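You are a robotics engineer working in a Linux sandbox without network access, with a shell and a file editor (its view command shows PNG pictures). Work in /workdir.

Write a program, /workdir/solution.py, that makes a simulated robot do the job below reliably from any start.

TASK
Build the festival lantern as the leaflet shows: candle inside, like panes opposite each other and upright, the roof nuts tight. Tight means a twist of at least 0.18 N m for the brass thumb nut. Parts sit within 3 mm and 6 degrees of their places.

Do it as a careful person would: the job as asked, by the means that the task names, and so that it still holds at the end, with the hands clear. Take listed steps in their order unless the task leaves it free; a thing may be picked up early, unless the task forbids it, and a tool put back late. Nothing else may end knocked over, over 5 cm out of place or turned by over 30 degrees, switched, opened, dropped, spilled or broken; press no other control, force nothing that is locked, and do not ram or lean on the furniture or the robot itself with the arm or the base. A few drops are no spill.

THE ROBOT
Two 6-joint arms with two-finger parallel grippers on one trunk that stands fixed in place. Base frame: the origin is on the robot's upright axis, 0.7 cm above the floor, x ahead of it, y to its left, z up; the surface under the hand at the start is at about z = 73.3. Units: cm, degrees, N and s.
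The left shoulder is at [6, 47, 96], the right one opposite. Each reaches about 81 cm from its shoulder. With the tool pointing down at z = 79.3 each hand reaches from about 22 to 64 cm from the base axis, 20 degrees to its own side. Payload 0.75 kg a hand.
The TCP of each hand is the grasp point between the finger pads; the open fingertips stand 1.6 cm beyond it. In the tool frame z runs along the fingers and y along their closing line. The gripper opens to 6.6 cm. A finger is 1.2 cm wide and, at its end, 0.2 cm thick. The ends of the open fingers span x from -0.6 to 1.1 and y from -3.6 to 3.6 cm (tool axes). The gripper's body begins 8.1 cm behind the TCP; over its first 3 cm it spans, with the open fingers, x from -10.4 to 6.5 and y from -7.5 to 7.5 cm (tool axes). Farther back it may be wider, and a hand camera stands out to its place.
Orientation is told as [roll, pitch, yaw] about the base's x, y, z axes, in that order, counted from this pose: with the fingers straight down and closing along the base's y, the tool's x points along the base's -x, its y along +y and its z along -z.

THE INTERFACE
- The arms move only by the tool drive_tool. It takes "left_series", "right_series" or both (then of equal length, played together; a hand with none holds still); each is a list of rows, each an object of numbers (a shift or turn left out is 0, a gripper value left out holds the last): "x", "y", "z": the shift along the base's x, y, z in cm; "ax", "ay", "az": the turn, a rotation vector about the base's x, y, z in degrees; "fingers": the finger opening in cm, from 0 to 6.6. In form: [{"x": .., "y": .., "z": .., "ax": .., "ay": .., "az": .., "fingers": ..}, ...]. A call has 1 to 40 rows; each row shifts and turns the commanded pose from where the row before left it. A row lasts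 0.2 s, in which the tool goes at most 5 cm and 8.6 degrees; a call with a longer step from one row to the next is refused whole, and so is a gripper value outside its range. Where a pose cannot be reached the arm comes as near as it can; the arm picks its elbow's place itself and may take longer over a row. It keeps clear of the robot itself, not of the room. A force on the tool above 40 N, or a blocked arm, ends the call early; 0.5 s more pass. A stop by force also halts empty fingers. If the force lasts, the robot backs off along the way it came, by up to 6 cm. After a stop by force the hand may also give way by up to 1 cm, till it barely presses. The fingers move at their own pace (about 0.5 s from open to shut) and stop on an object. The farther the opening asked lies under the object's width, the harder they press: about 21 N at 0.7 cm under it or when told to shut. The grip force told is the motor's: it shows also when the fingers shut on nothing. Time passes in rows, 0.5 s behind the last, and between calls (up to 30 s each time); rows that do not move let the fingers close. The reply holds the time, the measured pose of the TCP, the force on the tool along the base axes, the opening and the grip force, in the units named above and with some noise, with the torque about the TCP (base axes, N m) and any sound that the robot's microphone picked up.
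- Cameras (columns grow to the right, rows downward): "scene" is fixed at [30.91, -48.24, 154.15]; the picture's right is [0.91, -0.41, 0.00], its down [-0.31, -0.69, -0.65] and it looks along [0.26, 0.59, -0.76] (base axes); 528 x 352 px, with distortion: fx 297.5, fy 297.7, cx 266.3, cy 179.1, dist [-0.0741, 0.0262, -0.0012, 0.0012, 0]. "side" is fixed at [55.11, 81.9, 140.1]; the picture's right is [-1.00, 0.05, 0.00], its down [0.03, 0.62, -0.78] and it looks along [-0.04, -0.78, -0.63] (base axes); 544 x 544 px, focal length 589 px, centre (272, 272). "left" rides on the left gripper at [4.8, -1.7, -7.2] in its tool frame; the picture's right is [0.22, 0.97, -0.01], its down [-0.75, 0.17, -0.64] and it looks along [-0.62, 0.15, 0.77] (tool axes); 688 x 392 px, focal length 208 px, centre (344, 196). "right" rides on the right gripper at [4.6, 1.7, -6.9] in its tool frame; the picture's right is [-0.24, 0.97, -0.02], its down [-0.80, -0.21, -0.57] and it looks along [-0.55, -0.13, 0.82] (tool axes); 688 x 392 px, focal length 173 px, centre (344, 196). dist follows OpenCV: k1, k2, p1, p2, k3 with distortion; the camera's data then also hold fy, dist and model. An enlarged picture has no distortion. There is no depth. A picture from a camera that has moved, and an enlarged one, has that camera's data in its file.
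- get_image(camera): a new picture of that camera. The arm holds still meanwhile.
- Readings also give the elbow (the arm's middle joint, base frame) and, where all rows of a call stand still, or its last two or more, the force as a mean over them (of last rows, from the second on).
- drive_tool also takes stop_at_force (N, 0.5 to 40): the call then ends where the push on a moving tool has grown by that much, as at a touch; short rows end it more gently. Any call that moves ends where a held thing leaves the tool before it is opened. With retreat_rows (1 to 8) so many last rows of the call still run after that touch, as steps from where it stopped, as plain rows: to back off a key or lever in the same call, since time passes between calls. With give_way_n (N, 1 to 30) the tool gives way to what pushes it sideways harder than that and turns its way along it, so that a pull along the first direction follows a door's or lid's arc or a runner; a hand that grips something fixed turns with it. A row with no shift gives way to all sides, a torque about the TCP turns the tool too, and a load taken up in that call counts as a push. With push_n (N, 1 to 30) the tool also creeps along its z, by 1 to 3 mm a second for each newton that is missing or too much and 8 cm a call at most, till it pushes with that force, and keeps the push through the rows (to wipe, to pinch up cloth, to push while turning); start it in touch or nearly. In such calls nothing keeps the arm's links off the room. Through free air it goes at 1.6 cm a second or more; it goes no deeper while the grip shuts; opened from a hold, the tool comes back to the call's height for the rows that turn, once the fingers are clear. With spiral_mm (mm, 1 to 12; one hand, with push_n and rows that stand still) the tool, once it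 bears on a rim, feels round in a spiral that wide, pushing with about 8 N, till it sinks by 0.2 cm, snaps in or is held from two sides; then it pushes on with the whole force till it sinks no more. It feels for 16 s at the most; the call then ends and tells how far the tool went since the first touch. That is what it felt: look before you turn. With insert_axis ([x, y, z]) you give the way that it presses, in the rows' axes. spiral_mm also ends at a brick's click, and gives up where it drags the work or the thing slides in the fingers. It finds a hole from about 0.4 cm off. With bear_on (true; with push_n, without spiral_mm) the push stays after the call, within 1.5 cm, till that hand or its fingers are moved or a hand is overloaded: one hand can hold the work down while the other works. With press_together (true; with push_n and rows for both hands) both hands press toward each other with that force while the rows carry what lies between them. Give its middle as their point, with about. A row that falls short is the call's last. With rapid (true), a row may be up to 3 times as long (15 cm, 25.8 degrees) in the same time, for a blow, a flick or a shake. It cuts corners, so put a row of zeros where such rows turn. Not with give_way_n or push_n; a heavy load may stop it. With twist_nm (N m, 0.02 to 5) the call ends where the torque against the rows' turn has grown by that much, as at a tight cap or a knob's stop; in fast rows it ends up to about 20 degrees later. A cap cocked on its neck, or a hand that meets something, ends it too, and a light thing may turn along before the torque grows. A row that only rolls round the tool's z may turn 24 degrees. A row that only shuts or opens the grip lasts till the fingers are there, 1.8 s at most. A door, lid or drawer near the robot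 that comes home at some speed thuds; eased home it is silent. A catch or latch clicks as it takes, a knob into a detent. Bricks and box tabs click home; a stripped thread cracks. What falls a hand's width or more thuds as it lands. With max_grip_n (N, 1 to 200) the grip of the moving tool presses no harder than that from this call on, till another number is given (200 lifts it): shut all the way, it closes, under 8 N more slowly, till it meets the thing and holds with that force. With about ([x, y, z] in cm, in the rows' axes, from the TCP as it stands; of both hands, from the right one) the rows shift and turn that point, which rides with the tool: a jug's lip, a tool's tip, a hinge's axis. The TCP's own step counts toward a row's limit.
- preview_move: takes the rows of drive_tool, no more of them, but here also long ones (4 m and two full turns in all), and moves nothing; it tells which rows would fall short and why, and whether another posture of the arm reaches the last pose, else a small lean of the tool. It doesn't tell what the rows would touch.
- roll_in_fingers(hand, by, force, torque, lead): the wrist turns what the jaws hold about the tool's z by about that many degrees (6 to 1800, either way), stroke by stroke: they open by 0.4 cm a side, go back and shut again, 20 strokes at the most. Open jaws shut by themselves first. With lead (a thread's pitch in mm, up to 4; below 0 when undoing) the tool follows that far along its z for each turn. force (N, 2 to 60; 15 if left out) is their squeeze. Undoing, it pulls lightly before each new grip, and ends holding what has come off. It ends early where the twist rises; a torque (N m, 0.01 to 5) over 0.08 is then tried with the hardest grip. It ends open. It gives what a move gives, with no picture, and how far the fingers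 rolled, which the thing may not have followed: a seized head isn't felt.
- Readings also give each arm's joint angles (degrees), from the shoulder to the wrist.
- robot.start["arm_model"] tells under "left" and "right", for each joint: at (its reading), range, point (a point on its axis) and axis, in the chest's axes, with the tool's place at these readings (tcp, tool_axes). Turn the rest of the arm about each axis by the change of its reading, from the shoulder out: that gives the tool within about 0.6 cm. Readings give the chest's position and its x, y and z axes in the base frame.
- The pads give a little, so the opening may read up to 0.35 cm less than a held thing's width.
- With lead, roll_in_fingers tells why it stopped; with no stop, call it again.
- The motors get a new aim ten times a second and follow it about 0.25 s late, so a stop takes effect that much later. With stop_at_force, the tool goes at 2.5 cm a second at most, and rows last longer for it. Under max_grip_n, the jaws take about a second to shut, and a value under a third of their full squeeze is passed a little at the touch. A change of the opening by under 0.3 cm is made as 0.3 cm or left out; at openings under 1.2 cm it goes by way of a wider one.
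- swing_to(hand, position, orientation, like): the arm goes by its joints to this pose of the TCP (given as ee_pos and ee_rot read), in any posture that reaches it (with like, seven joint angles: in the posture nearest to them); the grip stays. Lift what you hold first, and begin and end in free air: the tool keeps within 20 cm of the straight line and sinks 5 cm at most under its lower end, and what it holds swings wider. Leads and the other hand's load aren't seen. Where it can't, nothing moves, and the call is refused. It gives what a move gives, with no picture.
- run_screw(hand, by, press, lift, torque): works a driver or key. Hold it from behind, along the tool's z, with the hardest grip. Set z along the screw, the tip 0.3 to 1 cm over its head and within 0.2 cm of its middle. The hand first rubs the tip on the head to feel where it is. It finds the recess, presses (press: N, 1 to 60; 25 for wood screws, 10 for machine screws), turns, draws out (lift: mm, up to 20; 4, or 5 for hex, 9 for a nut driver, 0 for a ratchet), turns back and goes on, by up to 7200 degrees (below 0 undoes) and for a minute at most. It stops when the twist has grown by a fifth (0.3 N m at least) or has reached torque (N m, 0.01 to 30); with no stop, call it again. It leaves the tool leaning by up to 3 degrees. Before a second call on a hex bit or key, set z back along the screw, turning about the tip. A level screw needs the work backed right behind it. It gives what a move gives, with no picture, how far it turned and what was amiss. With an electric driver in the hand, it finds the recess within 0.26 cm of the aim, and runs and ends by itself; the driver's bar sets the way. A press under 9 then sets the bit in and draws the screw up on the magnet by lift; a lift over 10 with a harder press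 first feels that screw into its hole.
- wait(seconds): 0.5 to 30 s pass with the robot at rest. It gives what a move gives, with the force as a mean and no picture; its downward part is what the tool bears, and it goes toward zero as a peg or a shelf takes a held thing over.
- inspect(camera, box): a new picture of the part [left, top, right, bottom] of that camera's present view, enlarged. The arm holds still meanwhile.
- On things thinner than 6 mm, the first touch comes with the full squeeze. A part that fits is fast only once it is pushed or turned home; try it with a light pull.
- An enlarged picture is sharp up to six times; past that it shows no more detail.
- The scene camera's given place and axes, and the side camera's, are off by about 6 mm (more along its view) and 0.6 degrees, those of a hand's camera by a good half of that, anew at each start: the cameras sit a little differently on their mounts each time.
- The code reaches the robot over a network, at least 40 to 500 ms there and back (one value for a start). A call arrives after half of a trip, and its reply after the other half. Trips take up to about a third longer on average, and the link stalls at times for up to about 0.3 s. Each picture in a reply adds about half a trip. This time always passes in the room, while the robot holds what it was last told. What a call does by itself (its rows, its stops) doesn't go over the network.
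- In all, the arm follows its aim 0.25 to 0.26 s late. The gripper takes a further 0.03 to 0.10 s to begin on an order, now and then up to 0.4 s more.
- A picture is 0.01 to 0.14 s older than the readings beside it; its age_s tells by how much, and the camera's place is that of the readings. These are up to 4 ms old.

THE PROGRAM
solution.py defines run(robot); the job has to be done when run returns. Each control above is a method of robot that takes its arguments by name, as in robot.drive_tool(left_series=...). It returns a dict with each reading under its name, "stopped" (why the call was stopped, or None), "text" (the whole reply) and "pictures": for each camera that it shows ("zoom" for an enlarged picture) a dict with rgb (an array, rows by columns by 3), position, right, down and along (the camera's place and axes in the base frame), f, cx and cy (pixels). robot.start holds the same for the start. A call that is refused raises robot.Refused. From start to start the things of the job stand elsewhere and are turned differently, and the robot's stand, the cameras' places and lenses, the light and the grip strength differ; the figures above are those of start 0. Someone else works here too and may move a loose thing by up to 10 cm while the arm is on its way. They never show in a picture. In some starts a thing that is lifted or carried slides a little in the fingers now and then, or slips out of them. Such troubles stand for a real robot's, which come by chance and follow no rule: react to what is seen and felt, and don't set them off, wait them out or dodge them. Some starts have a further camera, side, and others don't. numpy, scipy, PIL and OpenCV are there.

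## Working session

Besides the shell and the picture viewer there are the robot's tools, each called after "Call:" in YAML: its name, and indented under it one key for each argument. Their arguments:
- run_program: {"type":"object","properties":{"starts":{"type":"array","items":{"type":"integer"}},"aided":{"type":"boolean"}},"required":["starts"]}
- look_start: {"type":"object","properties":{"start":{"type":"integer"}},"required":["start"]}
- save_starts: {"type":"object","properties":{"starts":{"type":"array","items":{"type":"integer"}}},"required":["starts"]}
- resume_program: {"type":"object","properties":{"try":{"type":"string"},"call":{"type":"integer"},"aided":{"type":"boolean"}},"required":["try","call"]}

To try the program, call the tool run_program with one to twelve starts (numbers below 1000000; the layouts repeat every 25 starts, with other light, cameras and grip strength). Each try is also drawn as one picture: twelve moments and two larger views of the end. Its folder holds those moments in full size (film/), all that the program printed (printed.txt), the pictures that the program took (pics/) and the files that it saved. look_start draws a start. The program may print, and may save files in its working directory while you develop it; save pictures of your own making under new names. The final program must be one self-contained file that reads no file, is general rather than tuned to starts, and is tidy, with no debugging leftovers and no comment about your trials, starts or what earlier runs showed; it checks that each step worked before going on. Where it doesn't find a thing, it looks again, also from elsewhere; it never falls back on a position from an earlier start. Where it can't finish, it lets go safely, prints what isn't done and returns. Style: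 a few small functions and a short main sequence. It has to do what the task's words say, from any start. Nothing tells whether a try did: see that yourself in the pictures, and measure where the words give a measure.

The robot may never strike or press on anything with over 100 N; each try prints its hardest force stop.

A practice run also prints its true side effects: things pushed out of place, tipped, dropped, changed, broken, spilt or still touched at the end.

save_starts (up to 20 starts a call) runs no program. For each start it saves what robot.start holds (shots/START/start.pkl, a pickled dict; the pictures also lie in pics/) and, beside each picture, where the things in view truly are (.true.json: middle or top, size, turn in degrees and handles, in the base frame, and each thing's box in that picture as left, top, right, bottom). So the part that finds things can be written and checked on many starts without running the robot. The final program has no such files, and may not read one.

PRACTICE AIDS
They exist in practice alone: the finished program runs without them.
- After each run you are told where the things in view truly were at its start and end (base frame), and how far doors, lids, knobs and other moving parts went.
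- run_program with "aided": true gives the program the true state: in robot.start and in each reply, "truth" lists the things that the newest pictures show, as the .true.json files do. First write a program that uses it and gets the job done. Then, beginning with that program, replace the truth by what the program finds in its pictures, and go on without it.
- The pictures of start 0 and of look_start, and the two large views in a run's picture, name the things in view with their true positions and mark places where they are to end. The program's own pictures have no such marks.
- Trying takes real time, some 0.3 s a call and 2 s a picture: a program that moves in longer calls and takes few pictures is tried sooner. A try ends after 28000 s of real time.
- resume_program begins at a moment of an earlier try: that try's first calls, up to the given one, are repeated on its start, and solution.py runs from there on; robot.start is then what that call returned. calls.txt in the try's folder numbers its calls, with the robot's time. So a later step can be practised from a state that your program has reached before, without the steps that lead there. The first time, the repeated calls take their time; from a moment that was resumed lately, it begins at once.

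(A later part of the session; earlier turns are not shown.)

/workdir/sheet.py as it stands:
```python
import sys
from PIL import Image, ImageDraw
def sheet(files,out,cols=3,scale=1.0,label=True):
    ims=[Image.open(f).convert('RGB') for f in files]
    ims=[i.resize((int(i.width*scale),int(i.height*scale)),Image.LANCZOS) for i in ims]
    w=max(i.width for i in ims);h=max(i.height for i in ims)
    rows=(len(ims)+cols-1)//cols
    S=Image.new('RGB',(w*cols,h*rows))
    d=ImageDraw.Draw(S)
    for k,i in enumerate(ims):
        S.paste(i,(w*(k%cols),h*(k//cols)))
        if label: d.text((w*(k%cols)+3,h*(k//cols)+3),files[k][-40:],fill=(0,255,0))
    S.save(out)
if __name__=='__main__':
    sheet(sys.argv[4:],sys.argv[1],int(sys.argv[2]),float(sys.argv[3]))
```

```bash
mkdir -p /workdir/src; cd /workdir; cat > src/a_core.py <<'E'
"""Builds the festival lantern with two soft arms and their hand cameras.

Poses are 4 x 4 matrices in the base frame; lengths are in cm and angles in degrees.
"""
import itertools
from dataclasses import dataclass

import cv2
import numpy as np
from scipy import ndimage
from scipy.spatial.transform import Rotation


class Failure(Exception):
    """A step that could not be done."""


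# ---------------------------------------------------------------- poses and fitting

def pose(shift=(0, 0, 0), turn=(0, 0, 0)):
    matrix = np.eye(4)
    matrix[:3, :3] = cv2.Rodrigues(np.radians(np.asarray(turn, float)))[0]
    matrix[:3, 3] = shift
    return matrix


def frame(axes, origin):
    return pose(origin, Rotation.from_matrix(np.transpose(axes)).as_rotvec(degrees=True))


def upright(position, yaw=0.0):
    return pose(position, (0, 0, yaw))


def raised(matrix, height):
    return pose((0, 0, height)) @ matrix


def inverse(matrix):
    return np.linalg.inv(matrix)


def carry(matrix, points):
    return np.asarray(points, float) @ matrix[:3, :3].T + matrix[:3, 3]


def nudged(matrix, step):
    """The pose shifted by step[:3] and turned about its own origin by step[3:]."""
    return pose(matrix[:3, 3] + step[:3], step[3:6]) @ pose(-matrix[:3, 3]) @ matrix


def step_between(start, end):
    turn = Rotation.from_matrix(end[:3, :3] @ start[:3, :3].T).as_rotvec(degrees=True)
    return np.r_[end[:3, 3] - start[:3, 3], turn]


def yaw_of(matrix):
    return np.degrees(np.arctan2(matrix[1, 0], matrix[0, 0]))


def tilt_of(matrix):
    return np.degrees(np.arccos(np.clip(matrix[2, 2], -1, 1)))


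def wrapped(angle, period=360):
    return (angle + period / 2) % period - period / 2


def length(vectors):
    return np.linalg.norm(vectors, axis=-1)


def unit(vectors):
    return vectors / (length(vectors)[..., None] + 1e-12)


FINGERS_DOWN = pose(turn=(0, 180, 0))


def hand_pose(position, heading, lean=0.0, roll=0.0):
    """Fingers down, then leaning so that they point a little along the heading."""
    return upright(position, heading) @ pose(turn=(0, -lean, 0)) @ pose(turn=(0, 0, roll)) @ FINGERS_DOWN


def slopes(function, x, step=1e-3):
    """The value of a function and its Jacobian."""
    value = function(x)
    return value, np.stack([(function(x + d) - value) / step for d in np.eye(len(x)) * step], -1)


def fit_step(x, misfit, jacobian, weights, spread):
    """One weighted Gauss-Newton step on unknowns that lie within about `spread` of zero."""
    normal = jacobian.T @ (jacobian * weights[:, None]) + np.diag(spread ** -2.0)
    return x - np.linalg.solve(normal, jacobian.T @ (misfit * weights) + x * spread ** -2.0)


# ---------------------------------------------------------------- the arms

JOINTS = [0, 1, 3, 4, 5, 6]


class Chain:
    """The kinematics of one arm."""

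    def __init__(self, start, side):
        model = start["arm_model"][side]
        chest = frame(start["chest axes"], start["chest position"])
        self.rest = np.array(model["at"])[JOINTS]
        self.limits = np.array(model["range"])[JOINTS]
        self.points = carry(chest, model["point"])[JOINTS]
        self.axes = unit(np.array(model["axis"])[JOINTS] @ chest[:3, :3].T)
        self.tool = chest @ frame(model["tool_axes"], model["tcp"])

    def links(self, angles):
        """The tool's pose, and the axis and a point of each joint."""
        moved, axes, points = np.eye(4), [], []
        for axis, point, angle in zip(self.axes, self.points, angles - self.rest):
            axes.append(moved[:3, :3] @ axis)
            points.append(carry(moved, point))
            joint = pose(turn=axis * angle)
            joint[:3, 3] = point - joint[:3, :3] @ point
            moved = moved @ joint
        return moved @ self.tool, np.array(axes), np.array(points)

    def forward(self, angles):
        return self.links(angles)[0]

    def jacobian(self, angles, tip=(0, 0, 0)):
        tool, axes, points = self.links(angles)
        return tool, np.r_[np.radians(np.cross(axes, carry(tool, tip) - points)).T, axes.T]

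    def solve(self, goal, angles):
        """The joint angles near the given ones that put the tool at the goal, or None."""
        angles = np.array(angles, float)
        for _ in range(30):
            tool, jacobian = self.jacobian(angles)
            error = step_between(tool, goal)
            if np.abs(error).max() < 1e-3:
                angles[5] = wrapped(angles[5])
                return angles
            step = np.linalg.solve(jacobian.T @ jacobian + 1e-5 * np.eye(6), jacobian.T @ error)
            angles += step * min(1, 20 / (np.abs(step[:5]).max() + 1e-9))
        return None
E
cat > src/c_calib.py <<'E'


# ---------------------------------------------------------------- calibration

# How far the joints' zeros (6) and a camera's seat (shift 3, turn 3) may be off.
CALIBRATION_SPREAD = np.array([0.8, 0.4, 0.5, 1.5, 1.5, 6, 0.35, 0.35, 0.35, 0.35, 0.35, 0.01])


def landmarks(view):
    """Rays through the distinctive spots of a picture, and what each spot looks like."""
    grey = cv2.cvtColor(view.rgb, cv2.COLOR_RGB2GRAY)
    grey = cv2.resize(cv2.convertScaleAbs(grey, alpha=130 / np.percentile(grey, 65)), None, fx=2, fy=2,
                      interpolation=cv2.INTER_CUBIC)
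    spots, looks = cv2.SIFT_create(1500, contrastThreshold=0.015).detectAndCompute(grey, None)
    pixels = (np.array([spot.pt for spot in spots]) + 0.25) / 2
    rays = np.c_[(pixels - view.centre) / view.focal, np.ones(len(pixels))]
    return rays, np.sqrt(looks / looks.sum(1, keepdims=True))


def shared_landmarks(first, second):
    """The pairs of rays along which two pictures see the same spots."""
    distance = 1 - first[1] @ second[1].T
    best, runner_up = np.partition(distance, 1, axis=1)[:, :2].T
    a, b = first[0], second[0][distance.argmin(1)]
    keep = (best < 0.55 * runner_up) & (length(a - b) > 0.02)
    if keep.sum() < 15:
        return a[:0], b[:0]
    a, b = a[keep], b[keep]
    agree = cv2.findEssentialMat(a[:, :2], b[:, :2], np.eye(3), cv2.RANSAC, 0.999, 0.005)[1]
    keep = np.zeros(len(a), bool) if agree is None else agree[:, 0] > 0
    return a[keep], b[keep]


def calibrate(arms, views):
    """Finds the joints' zeros and the cameras' seats that make the rays of all pictures meet."""
    marks = [landmarks(view) for view in views]
    pairs = list(itertools.combinations(range(len(views)), 2))
    shared = [shared_landmarks(marks[i], marks[j]) for i, j in pairs]
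    i, j = np.repeat(pairs, [len(a) for a, _ in shared], axis=0).T
    a, b = (np.concatenate(rays) for rays in zip(*shared))

    def ray_misses(x):
        for arm, values in zip(arms, x.reshape(2, 12)):
            arm.zeros, arm.seat = values[:6], pose(values[6:9], values[9:]) @ arm.told_seat
        cameras = np.array([view.arm.camera(view.angles) for view in views])
        axes_a, axes_b = cameras[i, :3, :3], cameras[j, :3, :3]
        baseline = cameras[i, :3, 3] - cameras[j, :3, 3]
        line_b = np.einsum("nji,nj->ni", axes_b, np.cross(baseline, np.einsum("nij,nj->ni", axes_a, a)))
        line_a = np.einsum("nji,nj->ni", axes_a, np.cross(baseline, np.einsum("nij,nj->ni", axes_b, b)))
        return (line_b * b).sum(1) / length(np.c_[line_a[:, :2], line_b[:, :2]]) * views[0].focal

    x = np.zeros(24)
    for tolerance in np.r_[np.geomspace(20, 0.3, 10), [0.3] * 6]:
        misses, jacobian = slopes(ray_misses, x)
        x = fit_step(x, misses, jacobian, 0.3 / (tolerance ** 2 + misses ** 2), np.tile(CALIBRATION_SPREAD, 2))
    met = np.abs(ray_misses(x)) < 0.7
    for view in views:
        view.camera = view.arm.camera(view.angles)
    DEBUG("calib", len(met), met.mean(), x.reshape(2, 12))
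    return met.sum() > 500 and met.mean() > 0.6
E
cat > /tmp/d.py <<'E'
import pickle,time
DEBUG=print
exec(open('src/a_core.py').read());exec(open('src/c_calib.py').read())
np.set_printoptions(suppress=True,precision=2,linewidth=170)
class A:
    def camera(s,q): return s.chain.forward(q+s.zeros)@s.seat
class V: pass
cam=lambda p:frame([p['right'],p['down'],p['along']],p['position'])
for run in('runs/006_start0','runs/006_start1'):
  L=pickle.load(open(run+'/log.pkl','rb'));st=L[0]['start'];arms={}
  for h in('left','right'):
    a=arms[h]=A();a.chain=Chain(st,h);a.told_seat=inverse(a.chain.tool)@cam(st['pictures'][h])
  views=[]
  for l in L[1:]:
    if 'pic' not in l: continue
    v=V();p=l['pic'];v.rgb=p['rgb'];v.focal=p['f'];v.centre=np.array([p['cx'],p['cy']]);v.arm=a=arms[l['h']]
    v.angles=a.chain.solve(cam(p)@inverse(a.told_seat),np.array(l['r'][l['h']+'_joint angles'])[JOINTS]);views.append(v)
  for sub in(views,views[0::3],views[1::3],views[2::3]):
    t=time.time();calibrate(list(arms.values()),sub);print(time.time()-t)
E
python3 /tmp/d.py
```

```text
calib 50464 0.7934567216233355 [[-0.41 -0.22  0.24  0.44  1.16  8.83  0.04 -0.1  -0.5  -0.06  0.64 -0.  ]
 [ 0.53  0.09 -0.24 -0.74 -0.08 -0.13 -0.33 -0.14  0.36  0.14  0.04 -0.  ]]
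78.36110663414001
calib 6309 0.8162941829132985 [[-0.46 -0.17  0.14  0.45  1.2   8.81  0.08 -0.04 -0.45 -0.07  0.64 -0.  ]
 [ 0.49  0.27 -0.38 -0.69 -0.11 -0.18 -0.28 -0.06  0.26  0.15  0.06 -0.  ]]
9.745646715164185
calib 5036 0.7901111993645751 [[-0.3  -0.26  0.41  0.43  1.    8.89  0.01 -0.12 -0.44 -0.03  0.58 -0.  ]
 [ 0.51 -0.07 -0.16 -0.75  0.01 -0.05 -0.35 -0.1   0.4   0.15  0.1  -0.  ]]
10.425822734832764
calib 4343 0.7363573566658992 [[-0.31 -0.29  0.29  0.38  1.19  8.82  0.05 -0.08 -0.39 -0.09  0.64 -0.  ]
 [ 0.51  0.22 -0.31 -0.76 -0.03 -0.12 -0.23 -0.2   0.33  0.07 -0.1  -0.  ]]
11.196226835250854
calib 34286 0.7637519687335939 [[-0.97 -0.14 -0.18  1.2   0.74 -3.67  0.3   0.21  0.66  0.04  0.43  0.  ]
 [-0.17  0.32 -0.74  1.59 -1.14 -1.5  -0.33 -0.23  0.03 -0.15  0.2  -0.  ]]
56.62817597389221
calib 3600 0.7769444444444444 [[-1.07 -0.08 -0.27  1.26  0.77 -3.72  0.35  0.17  0.6   0.04  0.47  0.  ]
 [-0.14  0.13 -0.75  1.58 -0.93 -1.53 -0.38 -0.29  0.04 -0.24  0.17 -0.  ]]
8.366529703140259
calib 2943 0.7332653754672104 [[-0.94 -0.17 -0.14  1.21  0.69 -3.73  0.32  0.23  0.66  0.01  0.48  0.  ]
 [-0.16  0.33 -0.75  1.61 -1.14 -1.52 -0.33 -0.18  0.06 -0.15  0.2  -0.  ]]
7.944042205810547
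calib 3596 0.7271968854282537 [[-0.92 -0.09 -0.22  1.2   0.76 -3.61  0.26  0.22  0.66  0.06  0.43  0.  ]
 [-0.15  0.2  -0.61  1.59 -1.18 -1.44 -0.34 -0.23  0.08 -0.18  0.16 -0.  ]]
9.161675930023193
```

```bash
cd /workdir; cat > src/b_arm.py <<'E'


def camera_pose(picture):
    return frame([picture["right"], picture["down"], picture["along"]], picture["position"])


class Arm:
    def __init__(self, robot, side):
        self.robot, self.side = robot, side
        self.chain = Chain(robot.start, side)
        self.told_seat = inverse(self.chain.tool) @ camera_pose(robot.start["pictures"][side])
        self.zeros, self.seat = np.zeros(6), self.told_seat
        self.note(robot.start)
        self.order = self.angles.copy()

    def note(self, reply):
        read = pose(reply[f"{self.side}_ee_pos"],
                    Rotation.from_euler("xyz", reply[f"{self.side}_ee_rot"], degrees=True).as_rotvec(degrees=True))
        angles = np.array(reply[f"{self.side}_joint angles"])[JOINTS]
        tool, jacobian = self.chain.jacobian(angles)
        self.angles = angles + fit_step(np.zeros(6), step_between(read @ FINGERS_DOWN, tool), jacobian,
                                        np.repeat([100.0, 1.0], 3), np.ones(6))
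        self.gap = reply[f"{self.side}_finger_gap"]
        self.reply = reply

    def camera(self, angles):
        return self.chain.forward(angles + self.zeros) @ self.seat

    def drive(self, orders, fingers=None, **options):
        tools = [self.chain.forward(order) for order in [self.order, *orders]]
        rows = [dict(zip(("x", "y", "z", "ax", "ay", "az"), step_between(a, b).tolist()))
                for a, b in zip(tools, tools[1:])]
        if fingers is not None:
            rows[0]["fingers"] = float(fingers)
        self.note(self.robot.drive_tool(**{f"{self.side}_series": rows}, **options))
        self.order = np.array(orders[-1])
E
cat src/a_core.py src/b_arm.py > solution.py; cat >> solution.py <<'E'
import pickle
def run(robot):
    L=Arm(robot,'left');log=[]
    L.note(robot.swing_to(hand='left',position=[30,7,98],orientation=[0,0,-50]))
    L.order=L.chain.solve(hand_pose([30,7,98],-50),L.angles)
    def rec(tag): log.append((tag,L.order.copy(),L.angles.copy()))
    rec('a')
    sg=np.array([1,1,-1,1,1,1.])
    for d in(1,-1):
        L.drive([L.order+d*sg*[0,1,.5,0,0,0]]);rec('a')
        for i in range(45):
            L.drive([L.order+d*sg*.06]);rec('a')
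    band=np.array([0.17,0.82,0.47,0.19,0.2,0.14])
    rng=np.random.default_rng(0)
    for amp,n in((2.5,12),(1.6,12),(2,24)):
      for i in range(14):
        c=L.order+rng.normal(size=6)*.3
        L.drive([c+band*a*(-1)**k*sg for k,a in enumerate(np.linspace(amp,.7,n))]+[c]);rec('d')
    pickle.dump(log,open('log.pkl','wb'))
    def go(T,g):
        q=L.chain.solve(T,L.angles);n=int(abs(q-L.order).max()/4)+3
        L.drive(np.linspace(L.order,q,min(n,40))[1:],g)
    p=robot.start['pictures']['side'];P=np.array([48,10,97.]);d=unit(P+[0,0,3]-p['position'])
    pics=[]
    for g,roll in((6.6,0),(2.2,0),(2.2,90),(2.2,-90)):
        z=unit(np.cross(d,np.cross([1,0,-.6],d)))
        go(frame([d,np.cross(z,d),z],P)@pose(turn=(0,0,roll)),g)
        for back,rad in((3,6),(9,13)):
            c=carry(inverse(camera_pose(p)),P-z*back);u=c[:2]/c[2]*p['f']+272;r=rad*p['f']/c[2]
            pics.append((L.angles.copy(),L.gap,robot.inspect(camera='side',box=list(np.clip([*(u-r),*(u+r)],0,544)))['pictures']['zoom']))
        pics.append((L.angles.copy(),L.gap,robot.get_image(camera='left')['pictures']['left']))
    pickle.dump(pics,open('pics.pkl','wb'))
E
```

```text
(no output)
```

Call:
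run_program:
  starts: [1]

```text
start 1: the program ran to its end; ended at 302 s after 151 calls; force stops 0; side effects: none; picture: runs/007_start1/film.png
truly, at the start (base frame, cm): lantern base middle [56.3, 13.0, 81.0], turned -71.0 degrees; grooved post middle [48.2, 44.2, 80.1], turned -89.0 degrees; grooved post middle [53.0, 47.2, 80.1], turned -74.0 degrees; grooved post middle [59.2, 43.3, 80.1], turned -178.0 degrees; grooved post middle [64.9, 44.3, 80.1], turned 173.0 degrees; red lantern pane middle [48.0, 31.3, 80.0], turned -83.0 degrees; yellow lantern pane middle [60.5, 32.8, 80.0], turned -83.0 degrees; red lantern pane middle [54.2, 32.0, 80.0], turned -83.0 degrees; yellow lantern pane middle [66.7, 33.5, 80.0], turned -83.0 degrees; battery candle middle [52.4, -22.2, 76.8], turned 133.0 degrees; lantern roof middle [67.7, -13.3, 76.2], turned -82.0 degrees; brass thumb nut middle [46.1, -6.7, 74.0], turned 106.0 degrees; brass thumb nut middle [49.2, -11.2, 74.0], turned 110.0 degrees; brass thumb nut middle [44.4, -17.2, 74.0], turned 128.0 degrees; brass thumb nut middle [44.1, -24.1, 74.0], turned 62.0 degrees; pine parts board middle [57.0, 37.1, 74.6], turned -83.0 degrees
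truly, at the end (base frame, cm): lantern base middle [56.3, 13.0, 81.0], turned -71.0 degrees; grooved post middle [48.2, 44.2, 80.1], turned -89.0 degrees; grooved post middle [53.0, 47.2, 80.1], turned -74.0 degrees; grooved post middle [59.2, 43.3, 80.1], turned -178.0 degrees; grooved post middle [64.9, 44.3, 80.1], turned 173.0 degrees; red lantern pane middle [48.0, 31.3, 80.0], turned -83.0 degrees; yellow lantern pane middle [60.5, 32.8, 80.0], turned -83.0 degrees; red lantern pane middle [54.2, 32.0, 80.0], turned -83.0 degrees; yellow lantern pane middle [66.7, 33.5, 80.0], turned -83.0 degrees; battery candle middle [52.4, -22.2, 76.8], turned 133.0 degrees; lantern roof middle [67.7, -13.3, 76.2], turned -82.0 degrees; brass thumb nut middle [46.1, -6.7, 74.0], turned 106.0 degrees; brass thumb nut middle [49.2, -11.2, 74.0], turned 110.0 degrees; brass thumb nut middle [44.4, -17.2, 74.0], turned 128.0 degrees; brass thumb nut middle [44.1, -24.1, 74.0], turned 62.0 degrees; pine parts board middle [57.0, 37.1, 74.6], turned -83.0 degrees
```

```bash
cd /workdir; cat > /tmp/a.py <<'E'
import pickle,cv2,numpy as np
np.set_printoptions(suppress=True,precision=3,linewidth=150)
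L=pickle.load(open('runs/007_start1/log.pkl','rb'))
C=np.array([l[1] for l in L]);Q=np.array([l[2] for l in L])
im=np.full((6*160,1400,3),255,np.uint8)
for j in range(6):
    y0=j*160+80
    for g in(-1,-.5,0,.5,1): cv2.line(im,(0,int(y0-g*70)),(1400,int(y0-g*70)),(200,200,200) if g else (0,0,0))
    e=C[:,j]-Q[:,j]
    for v,c in((e-e.mean(),(0,0,255)),(np.r_[0,np.diff(Q[:,j])],(255,0,0))):
        cv2.polylines(im,[np.c_[np.arange(len(v))*10+10,y0-v*70].astype(np.int32)],False,c,1,cv2.LINE_AA)
print((C-Q)[91:].reshape(3,14,6).std(1),(C-Q)[91:].mean(0))
cv2.imwrite('/tmp/s.png',im)
E
python3 /tmp/a.py; python3 sheet.py /tmp/t.png 4 0.8 runs/007_start1/pics/*zoom.png
```

```text
Traceback (most recent call last):
  File "/tmp/a.py", line 12, in <module>
    print((C-Q)[91:].reshape(3,14,6).std(1),(C-Q)[91:].mean(0))
          ~~~~~~~~~~~~~~~~~~^^^^^^^^
ValueError: cannot reshape array of size 264 into shape (3,14,6)
```

View /tmp/s.png

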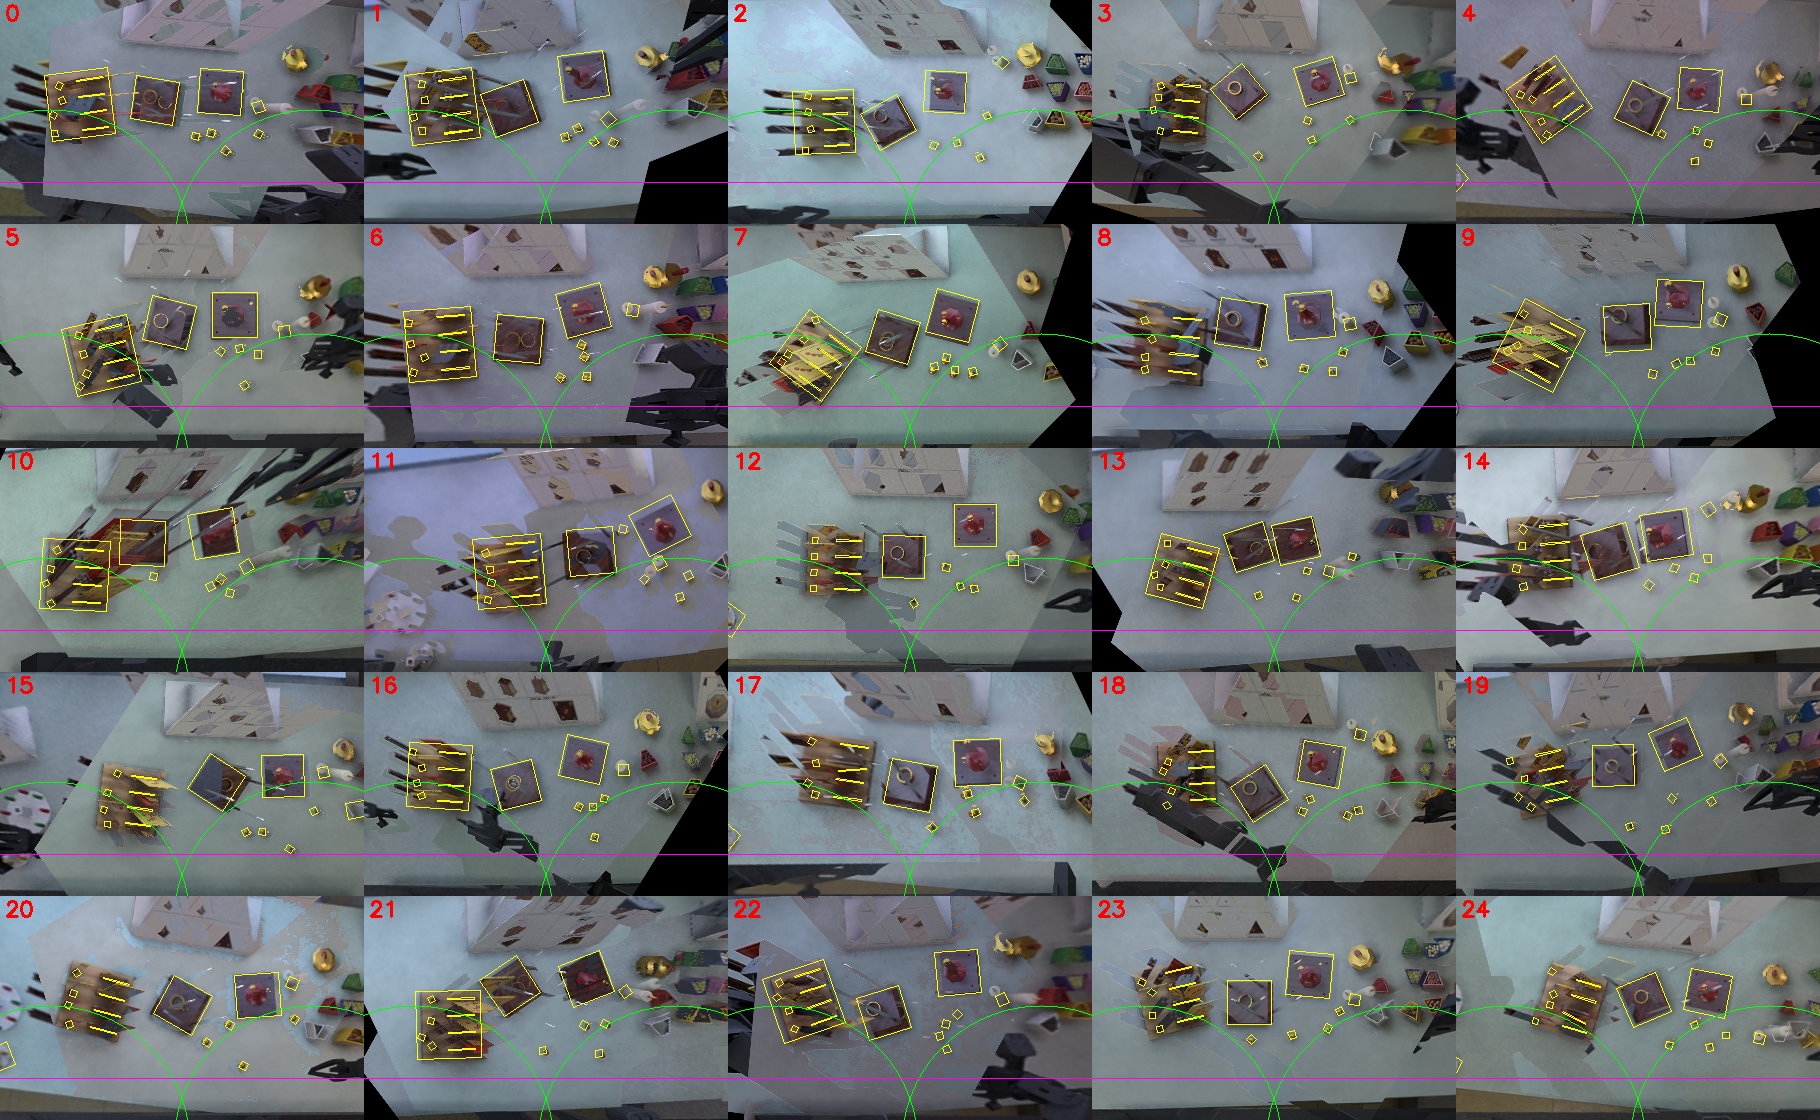

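View /tmp/t.png

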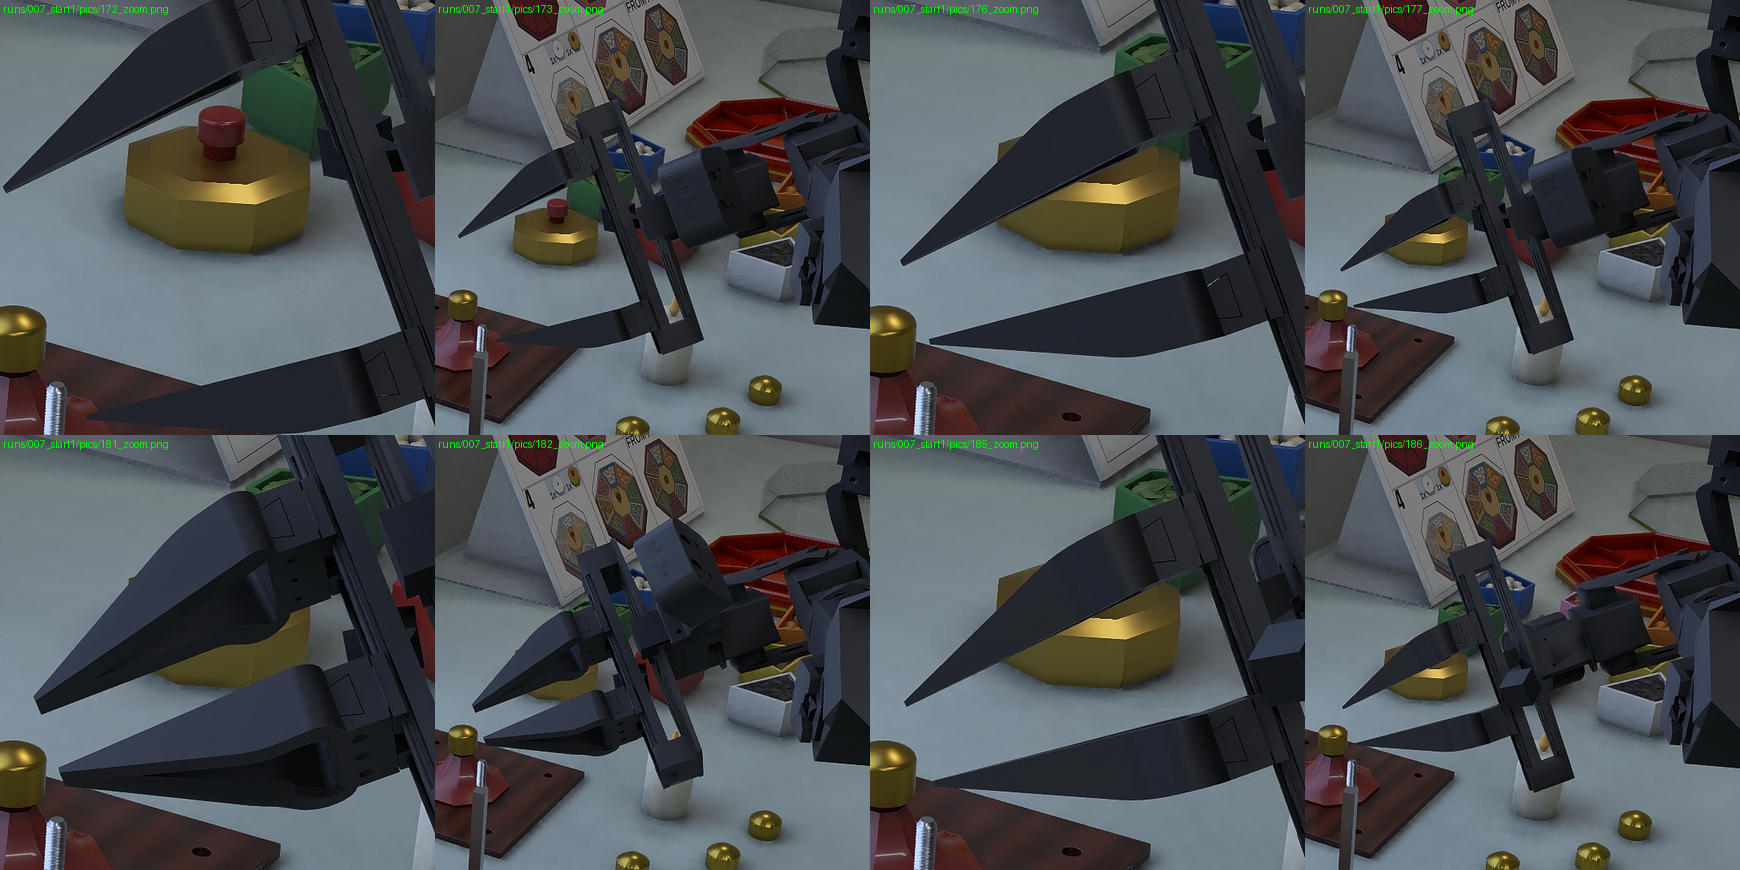

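```bash
cd /workdir; sed -i 's/\[91:\]/[93:]/g' /tmp/a.py; python3 /tmp/a.py; python3 -c "
import pickle,numpy as np
for p in pickle.load(open('runs/007_start1/pics.pkl','rb'))[::3]: print(p[0].round(1),p[1])"
```

```text
[[0.102 0.144 0.294 0.072 0.226 0.137]
 [0.076 0.145 0.194 0.086 0.144 0.174]
 [0.073 0.116 0.174 0.075 0.175 0.169]] [ 0.028 -1.062 -0.67   0.007  0.095 -0.007]
[ 60.4  52.3  50.3 -67.3  97.1 169.9] 6.6
[ 60.4  52.3  50.2 -67.4  97.2 170.1] 2.2
[ 60.5  52.6  49.8 -67.5  97.4 146.9] 2.2
[ 60.5  52.9  49.6 -67.5  97.9  -8. ] 2.2
```

View /tmp/s.png

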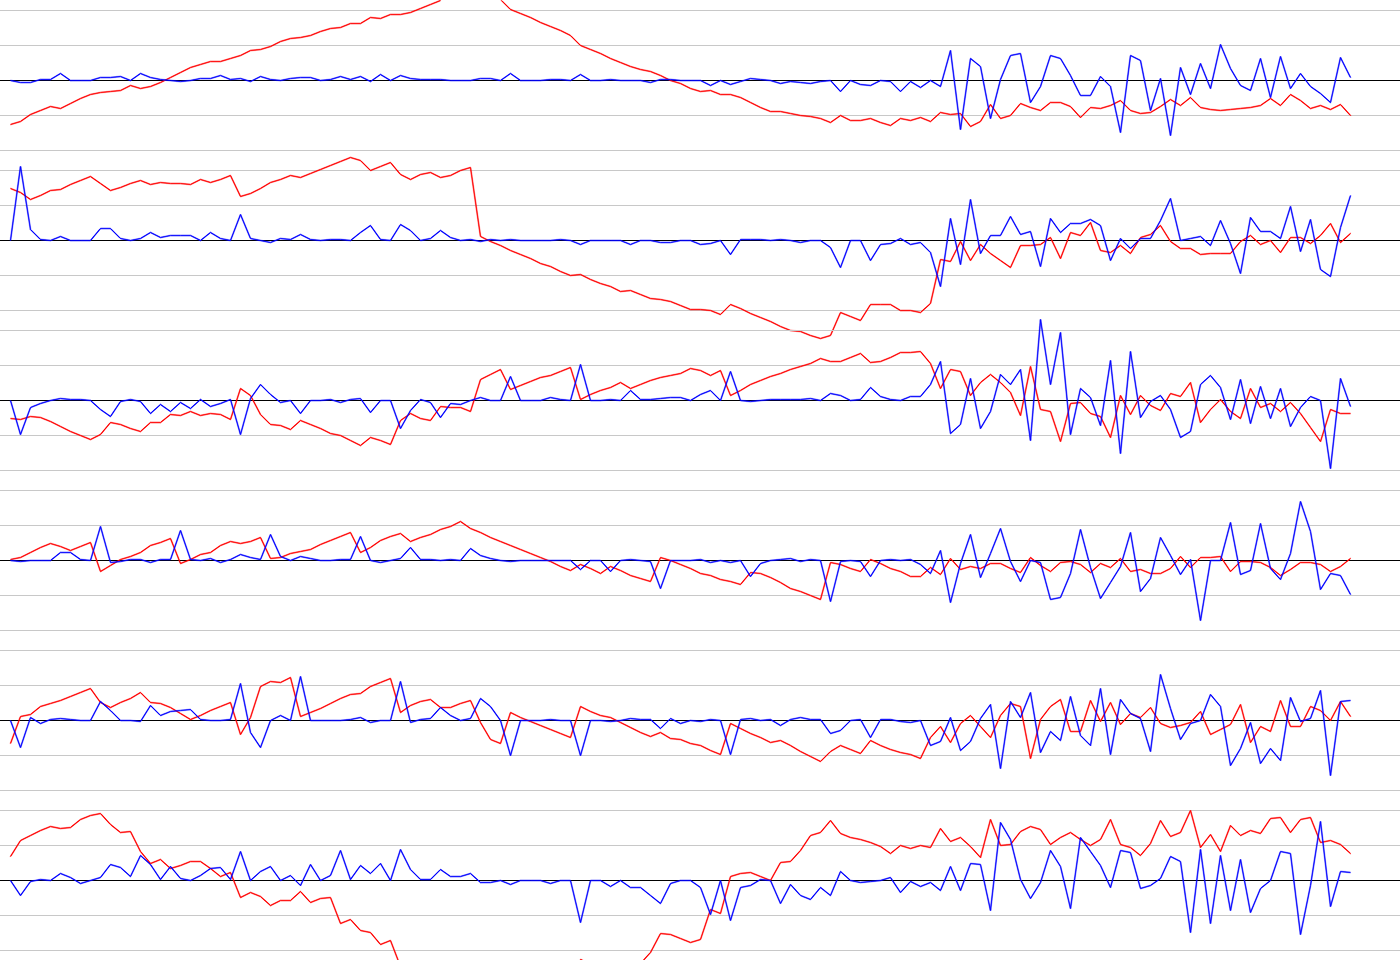

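```bash
cd /workdir; cat > /tmp/a2.py <<'E'
import pickle
exec(open('src/a_core.py').read())
np.set_printoptions(suppress=True,precision=3,linewidth=170)
L=pickle.load(open('runs/007_start1/log.pkl','rb'));K=Chain(pickle.load(open('shots/1/start.pkl','rb')),'left')
T0=K.forward(L[0][1])
print(step_between(K.forward(L[5][1]),K.forward(L[6][1])))
for l in L[0:94:9]: print(step_between(T0,K.forward(l[1])),step_between(T0,K.forward(l[2])),l[2].round(1))
E
python3 /tmp/a2.py; sed -n '1,6p' runs/007_start1/calls.txt
```

```text
[-0.057 -0.04  -0.018  0.022  0.081  0.007]
[0. 0. 0. 0. 0. 0.] [-0.34   0.309 -0.66   1.231  0.617  0.077] [59.3 22.5 75.4 -0.1 83.5  9.3]
[-0.337 -0.525 -0.7    0.603  0.907  0.057] [-0.36  -0.14  -1.42   1.38   1.46   0.011] [59.3 23.9 74.7  0.6 83.4  9.2]
[-0.859 -0.881 -0.86   0.812  1.636  0.116] [-0.54  -0.37  -1.409  1.602  1.983  1.095] [59.5 24.4 73.8  0.9 84.2 10.4]
[-1.386 -1.229 -1.018  1.035  2.361  0.17 ] [-0.74  -0.649 -1.63   1.512  2.489  2.101] [59.6 24.9 73.5  1.4 84.2 11.5]
[-1.919 -1.57  -1.175  1.271  3.082  0.219] [-1.03  -0.759 -1.76   1.904  3.124  2.923] [59.8 25.3 73.1  1.8 84.8 12.5]
[-2.457 -1.904 -1.331  1.52   3.8    0.263] [-1.131 -0.979 -1.71   2.174  3.419  3.839] [60.  25.9 72.1  2.  85.6 13.6]
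[-2.205 -1.486 -0.66   0.913  3.083  0.224] [-1.38  -0.918 -1.911  2.451  3.809  3.641] [60.1 25.9 72.5  2.2 85.6 13.5]
[-1.674 -1.145 -0.505  0.675  2.359  0.179] [-1.4   -0.8   -2.139  2.587  3.576  2.64 ] [60.2 25.7 73.2  1.9 85.1 12.6]
[-1.148 -0.798 -0.35   0.451  1.63   0.129] [-1.149 -0.581 -2.18   2.451  3.007  1.004] [60.  25.3 73.9  1.4 84.4 10.8]
[-0.628 -0.443 -0.193  0.24   0.899  0.074] [-0.929 -0.45  -2.15   2.522  2.768 -0.022] [59.8 25.3 73.9  1.1 84.4  9.6]
[-0.114 -0.081 -0.035  0.042  0.164  0.014] [-0.3   -0.108 -1.63   1.981  1.482  0.068] [59.3 24.4 74.4  0.3 83.8  9.3]
1 1.4 s swing_to
2 2.4 s drive_tool
3 3.5 s drive_tool
4 4.5 s drive_tool
5 5.5 s drive_tool
6 6.6 s drive_tool
```

```bash
cd /workdir; cat src/a_core.py src/b_arm.py > solution.py; cat >> solution.py <<'E'
def run(robot):
    np.set_printoptions(suppress=True,precision=2,linewidth=170)
    L=Arm(robot,'left');K=("x", "y", "z", "ax", "ay", "az")
    L.note(robot.swing_to(hand='left',position=[30,7,98],orientation=[0,0,-50]))
    def rows(l): L.note(robot.drive_tool(left_series=[dict(zip(K,map(float,d))) for d in l]))
    for d in([.05,0,0,0,0,0],[0,0,0,0,.08,0],[-0.057,-0.04,-0.018,0.022,0.081,0.007],[-.12,.12,0,0,0,0]):
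        d=np.array(d)
        for mode in('calls','rows','tofro'):
            rows([d*15]);T=L.chain.forward(L.angles);q=L.angles
            if mode=='calls':
                for i in range(20): rows([d])
            elif mode=='rows': rows([d]*20)
            else:
                e=np.array([0,0,0,0,0,1.])
                for i in range(20): rows([d+e,-e])
            print(mode,d*20,step_between(T,L.chain.forward(L.angles)),L.angles-q)
            rows([-d*35/2]*2)
E
```

```text
(no output)
```

Call:
run_program:
  starts: [1]

```text
start 1: the program ran to its end; ended at 231 s after 189 calls; force stops 0; side effects: none; picture: runs/008_start1/film.png
truly, at the start (base frame, cm): lantern base middle [56.3, 13.0, 81.0], turned -71.0 degrees; grooved post middle [48.2, 44.2, 80.1], turned -89.0 degrees; grooved post middle [53.0, 47.2, 80.1], turned -74.0 degrees; grooved post middle [59.2, 43.3, 80.1], turned -178.0 degrees; grooved post middle [64.9, 44.3, 80.1], turned 173.0 degrees; red lantern pane middle [48.0, 31.3, 80.0], turned -83.0 degrees; yellow lantern pane middle [60.5, 32.8, 80.0], turned -83.0 degrees; red lantern pane middle [54.2, 32.0, 80.0], turned -83.0 degrees; yellow lantern pane middle [66.7, 33.5, 80.0], turned -83.0 degrees; battery candle middle [52.4, -22.2, 76.8], turned 133.0 degrees; lantern roof middle [67.7, -13.3, 76.2], turned -82.0 degrees; brass thumb nut middle [46.1, -6.7, 74.0], turned 106.0 degrees; brass thumb nut middle [49.2, -11.2, 74.0], turned 110.0 degrees; brass thumb nut middle [44.4, -17.2, 74.0], turned 128.0 degrees; brass thumb nut middle [44.1, -24.1, 74.0], turned 62.0 degrees; pine parts board middle [57.0, 37.1, 74.6], turned -83.0 degrees
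truly, at the end (base frame, cm): lantern base middle [56.3, 13.0, 81.0], turned -71.0 degrees; grooved post middle [48.2, 44.2, 80.1], turned -89.0 degrees; grooved post middle [53.0, 47.2, 80.1], turned -74.0 degrees; grooved post middle [59.2, 43.3, 80.1], turned -178.0 degrees; grooved post middle [64.9, 44.3, 80.1], turned 173.0 degrees; red lantern pane middle [48.0, 31.3, 80.0], turned -83.0 degrees; yellow lantern pane middle [60.5, 32.8, 80.0], turned -83.0 degrees; red lantern pane middle [54.2, 32.0, 80.0], turned -83.0 degrees; yellow lantern pane middle [66.7, 33.5, 80.0], turned -83.0 degrees; battery candle middle [52.4, -22.2, 76.8], turned 133.0 degrees; lantern roof middle [67.7, -13.3, 76.2], turned -82.0 degrees; brass thumb nut middle [46.1, -6.7, 74.0], turned 106.0 degrees; brass thumb nut middle [49.2, -11.2, 74.0], turned 110.0 degrees; brass thumb nut middle [44.4, -17.2, 74.0], turned 128.0 degrees; brass thumb nut middle [44.1, -24.1, 74.0], turned 62.0 degrees
calls [1. 0. 0. 0. 0. 0.] [ 0.92 -0.12  0.13 -0.06  0.01 -0.11] [-0.88  1.18 -2.13  0.03  0.91 -0.99]
rows [1. 0. 0. 0. 0. 0.] [ 0.89  0.05  0.57 -0.7  -0.38 -0.06] [-0.96  0.17 -1.38  0.03  0.42 -1.03]
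tofro [1. 0. 0. 0. 0. 0.] [ 0.96 -0.09  0.64 -0.67 -0.26  0.2 ] [-0.98  0.54 -2.1   0.12  0.86 -0.8 ]
calls [0.  0.  0.  0.  1.6 0. ] [ 0.02  0.07  0.59 -0.36  1.34  0.02] [-0.63  0.   -1.11  1.3   1.51 -0.76]
rows [0.  0.  0.  0.  1.6 0. ] [-0.07  0.04  0.54 -0.48  1.51 -0.17] [-0.6  -0.03 -0.96  1.5   1.39 -0.95]
tofro [0.  0.  0.  0.  1.6 0. ] [ 0.11 -0.07  0.65 -0.92  1.32  0.51] [-0.75 -0.02 -1.19  1.59  1.13 -0.44]
calls [-1.14 -0.8  -0.36  0.44  1.62  0.14] [-0.63 -0.53  0.26 -0.19  1.24  1.98] [ 0.45  0.53 -1.32  1.29  1.19  2.27]
rows [-1.14 -0.8  -0.36  0.44  1.62  0.14] [-0.58 -0.44  0.46  0.09  1.13  2.26] [ 0.43  0.49 -1.64  1.07  1.74  2.58]
tofro [-1.14 -0.8  -0.36  0.44  1.62  0.14] [-0.76 -0.41  0.29 -0.04  1.43  1.87] [ 0.48  0.34 -1.06  1.37  1.35  2.18]
calls [-2.4  2.4  0.   0.   0.   0. ] [-2.22  2.53  0.23  0.21 -0.24  0.09] [ 1.06 -6.26  8.79 -0.28 -2.46  1.2 ]
rows [-2.4  2.4  0.   0.   0.   0. ] [-2.52  2.61  0.16 -0.04 -0.09  0.03] [ 1.24 -6.74  9.62 -0.01 -2.96  1.27]
tofro [-2.4  2.4  0.   0.   0.   0. ] [-2.17  2.71  0.06 -0.32 -0.31  0.59] [ 0.8  -6.75  9.83 -0.07 -3.52  1.4 ]
```

```bash
cd /workdir; cat src/a_core.py src/b_arm.py > solution.py; cat >> solution.py <<'E'
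import pickle
def run(robot):
    L=Arm(robot,'left');log=[]
    robot.swing_to(hand='right',position=[35,-42,103],orientation=[0,0,0])
    L.note(robot.swing_to(hand='left',position=[30,7,98],orientation=[0,0,-50]))
    L.order=L.chain.solve(hand_pose([30,7,98],-50),L.angles)
    def rec(tag): log.append((tag,L.order.copy(),L.angles.copy()))
    rec('a')
    sg=np.array([1,1,-1,1,1,1.])
    for d in(1,-1):
        L.drive([L.order+d*sg*[0,1,.5,0,0,0]]);rec('a')
        for i in range(45):
            L.drive([L.order+d*sg*.06]);rec('a')
    band=np.array([0.17,0.82,0.47,0.19,0.2,0.14])
    rng=np.random.default_rng(0)
    for amp,n in((2.5,12),(1.6,12),(2,24)):
      for i in range(14):
        c=L.order+rng.normal(size=6)*.3
        L.drive([c+band*a*(-1)**k*sg for k,a in enumerate(np.linspace(amp,.7,n))]+[c]);rec('d')
    pickle.dump(log,open('log.pkl','wb'))
E
```

```text
(no output)
```

Call:
run_program:
  starts: [1]

```text
start 1: the program ran to its end; ended at 278 s after 136 calls; force stops 0; side effects: none; picture: runs/009_start1/film.png
truly, at the start (base frame, cm): lantern base middle [56.3, 13.0, 81.0], turned -71.0 degrees; grooved post middle [48.2, 44.2, 80.1], turned -89.0 degrees; grooved post middle [53.0, 47.2, 80.1], turned -74.0 degrees; grooved post middle [59.2, 43.3, 80.1], turned -178.0 degrees; grooved post middle [64.9, 44.3, 80.1], turned 173.0 degrees; red lantern pane middle [48.0, 31.3, 80.0], turned -83.0 degrees; yellow lantern pane middle [60.5, 32.8, 80.0], turned -83.0 degrees; red lantern pane middle [54.2, 32.0, 80.0], turned -83.0 degrees; yellow lantern pane middle [66.7, 33.5, 80.0], turned -83.0 degrees; battery candle middle [52.4, -22.2, 76.8], turned 133.0 degrees; lantern roof middle [67.7, -13.3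, 76.2], turned -82.0 degrees; brass thumb nut middle [46.1, -6.7, 74.0], turned 106.0 degrees; brass thumb nut middle [49.2, -11.2, 74.0], turned 110.0 degrees; brass thumb nut middle [44.4, -17.2, 74.0], turned 128.0 degrees; brass thumb nut middle [44.1, -24.1, 74.0], turned 62.0 degrees; pine parts board middle [57.0, 37.1, 74.6], turned -83.0 degrees
truly, at the end (base frame, cm): lantern base middle [56.3, 13.0, 81.0], turned -71.0 degrees; grooved post middle [48.2, 44.2, 80.1], turned -89.0 degrees; grooved post middle [53.0, 47.2, 80.1], turned -74.0 degrees; grooved post middle [59.2, 43.3, 80.1], turned -178.0 degrees; grooved post middle [64.9, 44.3, 80.1], turned 173.0 degrees; red lantern pane middle [48.0, 31.3, 80.0], turned -83.0 degrees; yellow lantern pane middle [60.5, 32.8, 80.0], turned -83.0 degrees; red lantern pane middle [54.2, 32.0, 80.0], turned -83.0 degrees; yellow lantern pane middle [66.7, 33.5, 80.0], turned -83.0 degrees; battery candle middle [52.4, -22.2, 76.8], turned 133.0 degrees; lantern roof middle [67.7, -13.3, 76.2], turned -82.0 degrees; brass thumb nut middle [46.1, -6.7, 74.0], turned 106.0 degrees; brass thumb nut middle [49.2, -11.2, 74.0], turned 110.0 degrees; brass thumb nut middle [44.4, -17.2, 74.0], turned 128.0 degrees; brass thumb nut middle [44.1, -24.1, 74.0], turned 62.0 degrees; white melon seed dish middle [52.7, -43.5, 74.9], turned -23.0 degrees
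```

```bash
cd /workdir; sed -i 's/007_/009_/' /tmp/a.py; python3 /tmp/a.py
```

```text
[[0.095 0.132 0.302 0.072 0.225 0.111]
 [0.062 0.14  0.212 0.068 0.143 0.094]
 [0.053 0.129 0.142 0.072 0.137 0.12 ]] [ 0.032 -1.05  -0.666  0.011  0.086  0.018]
```

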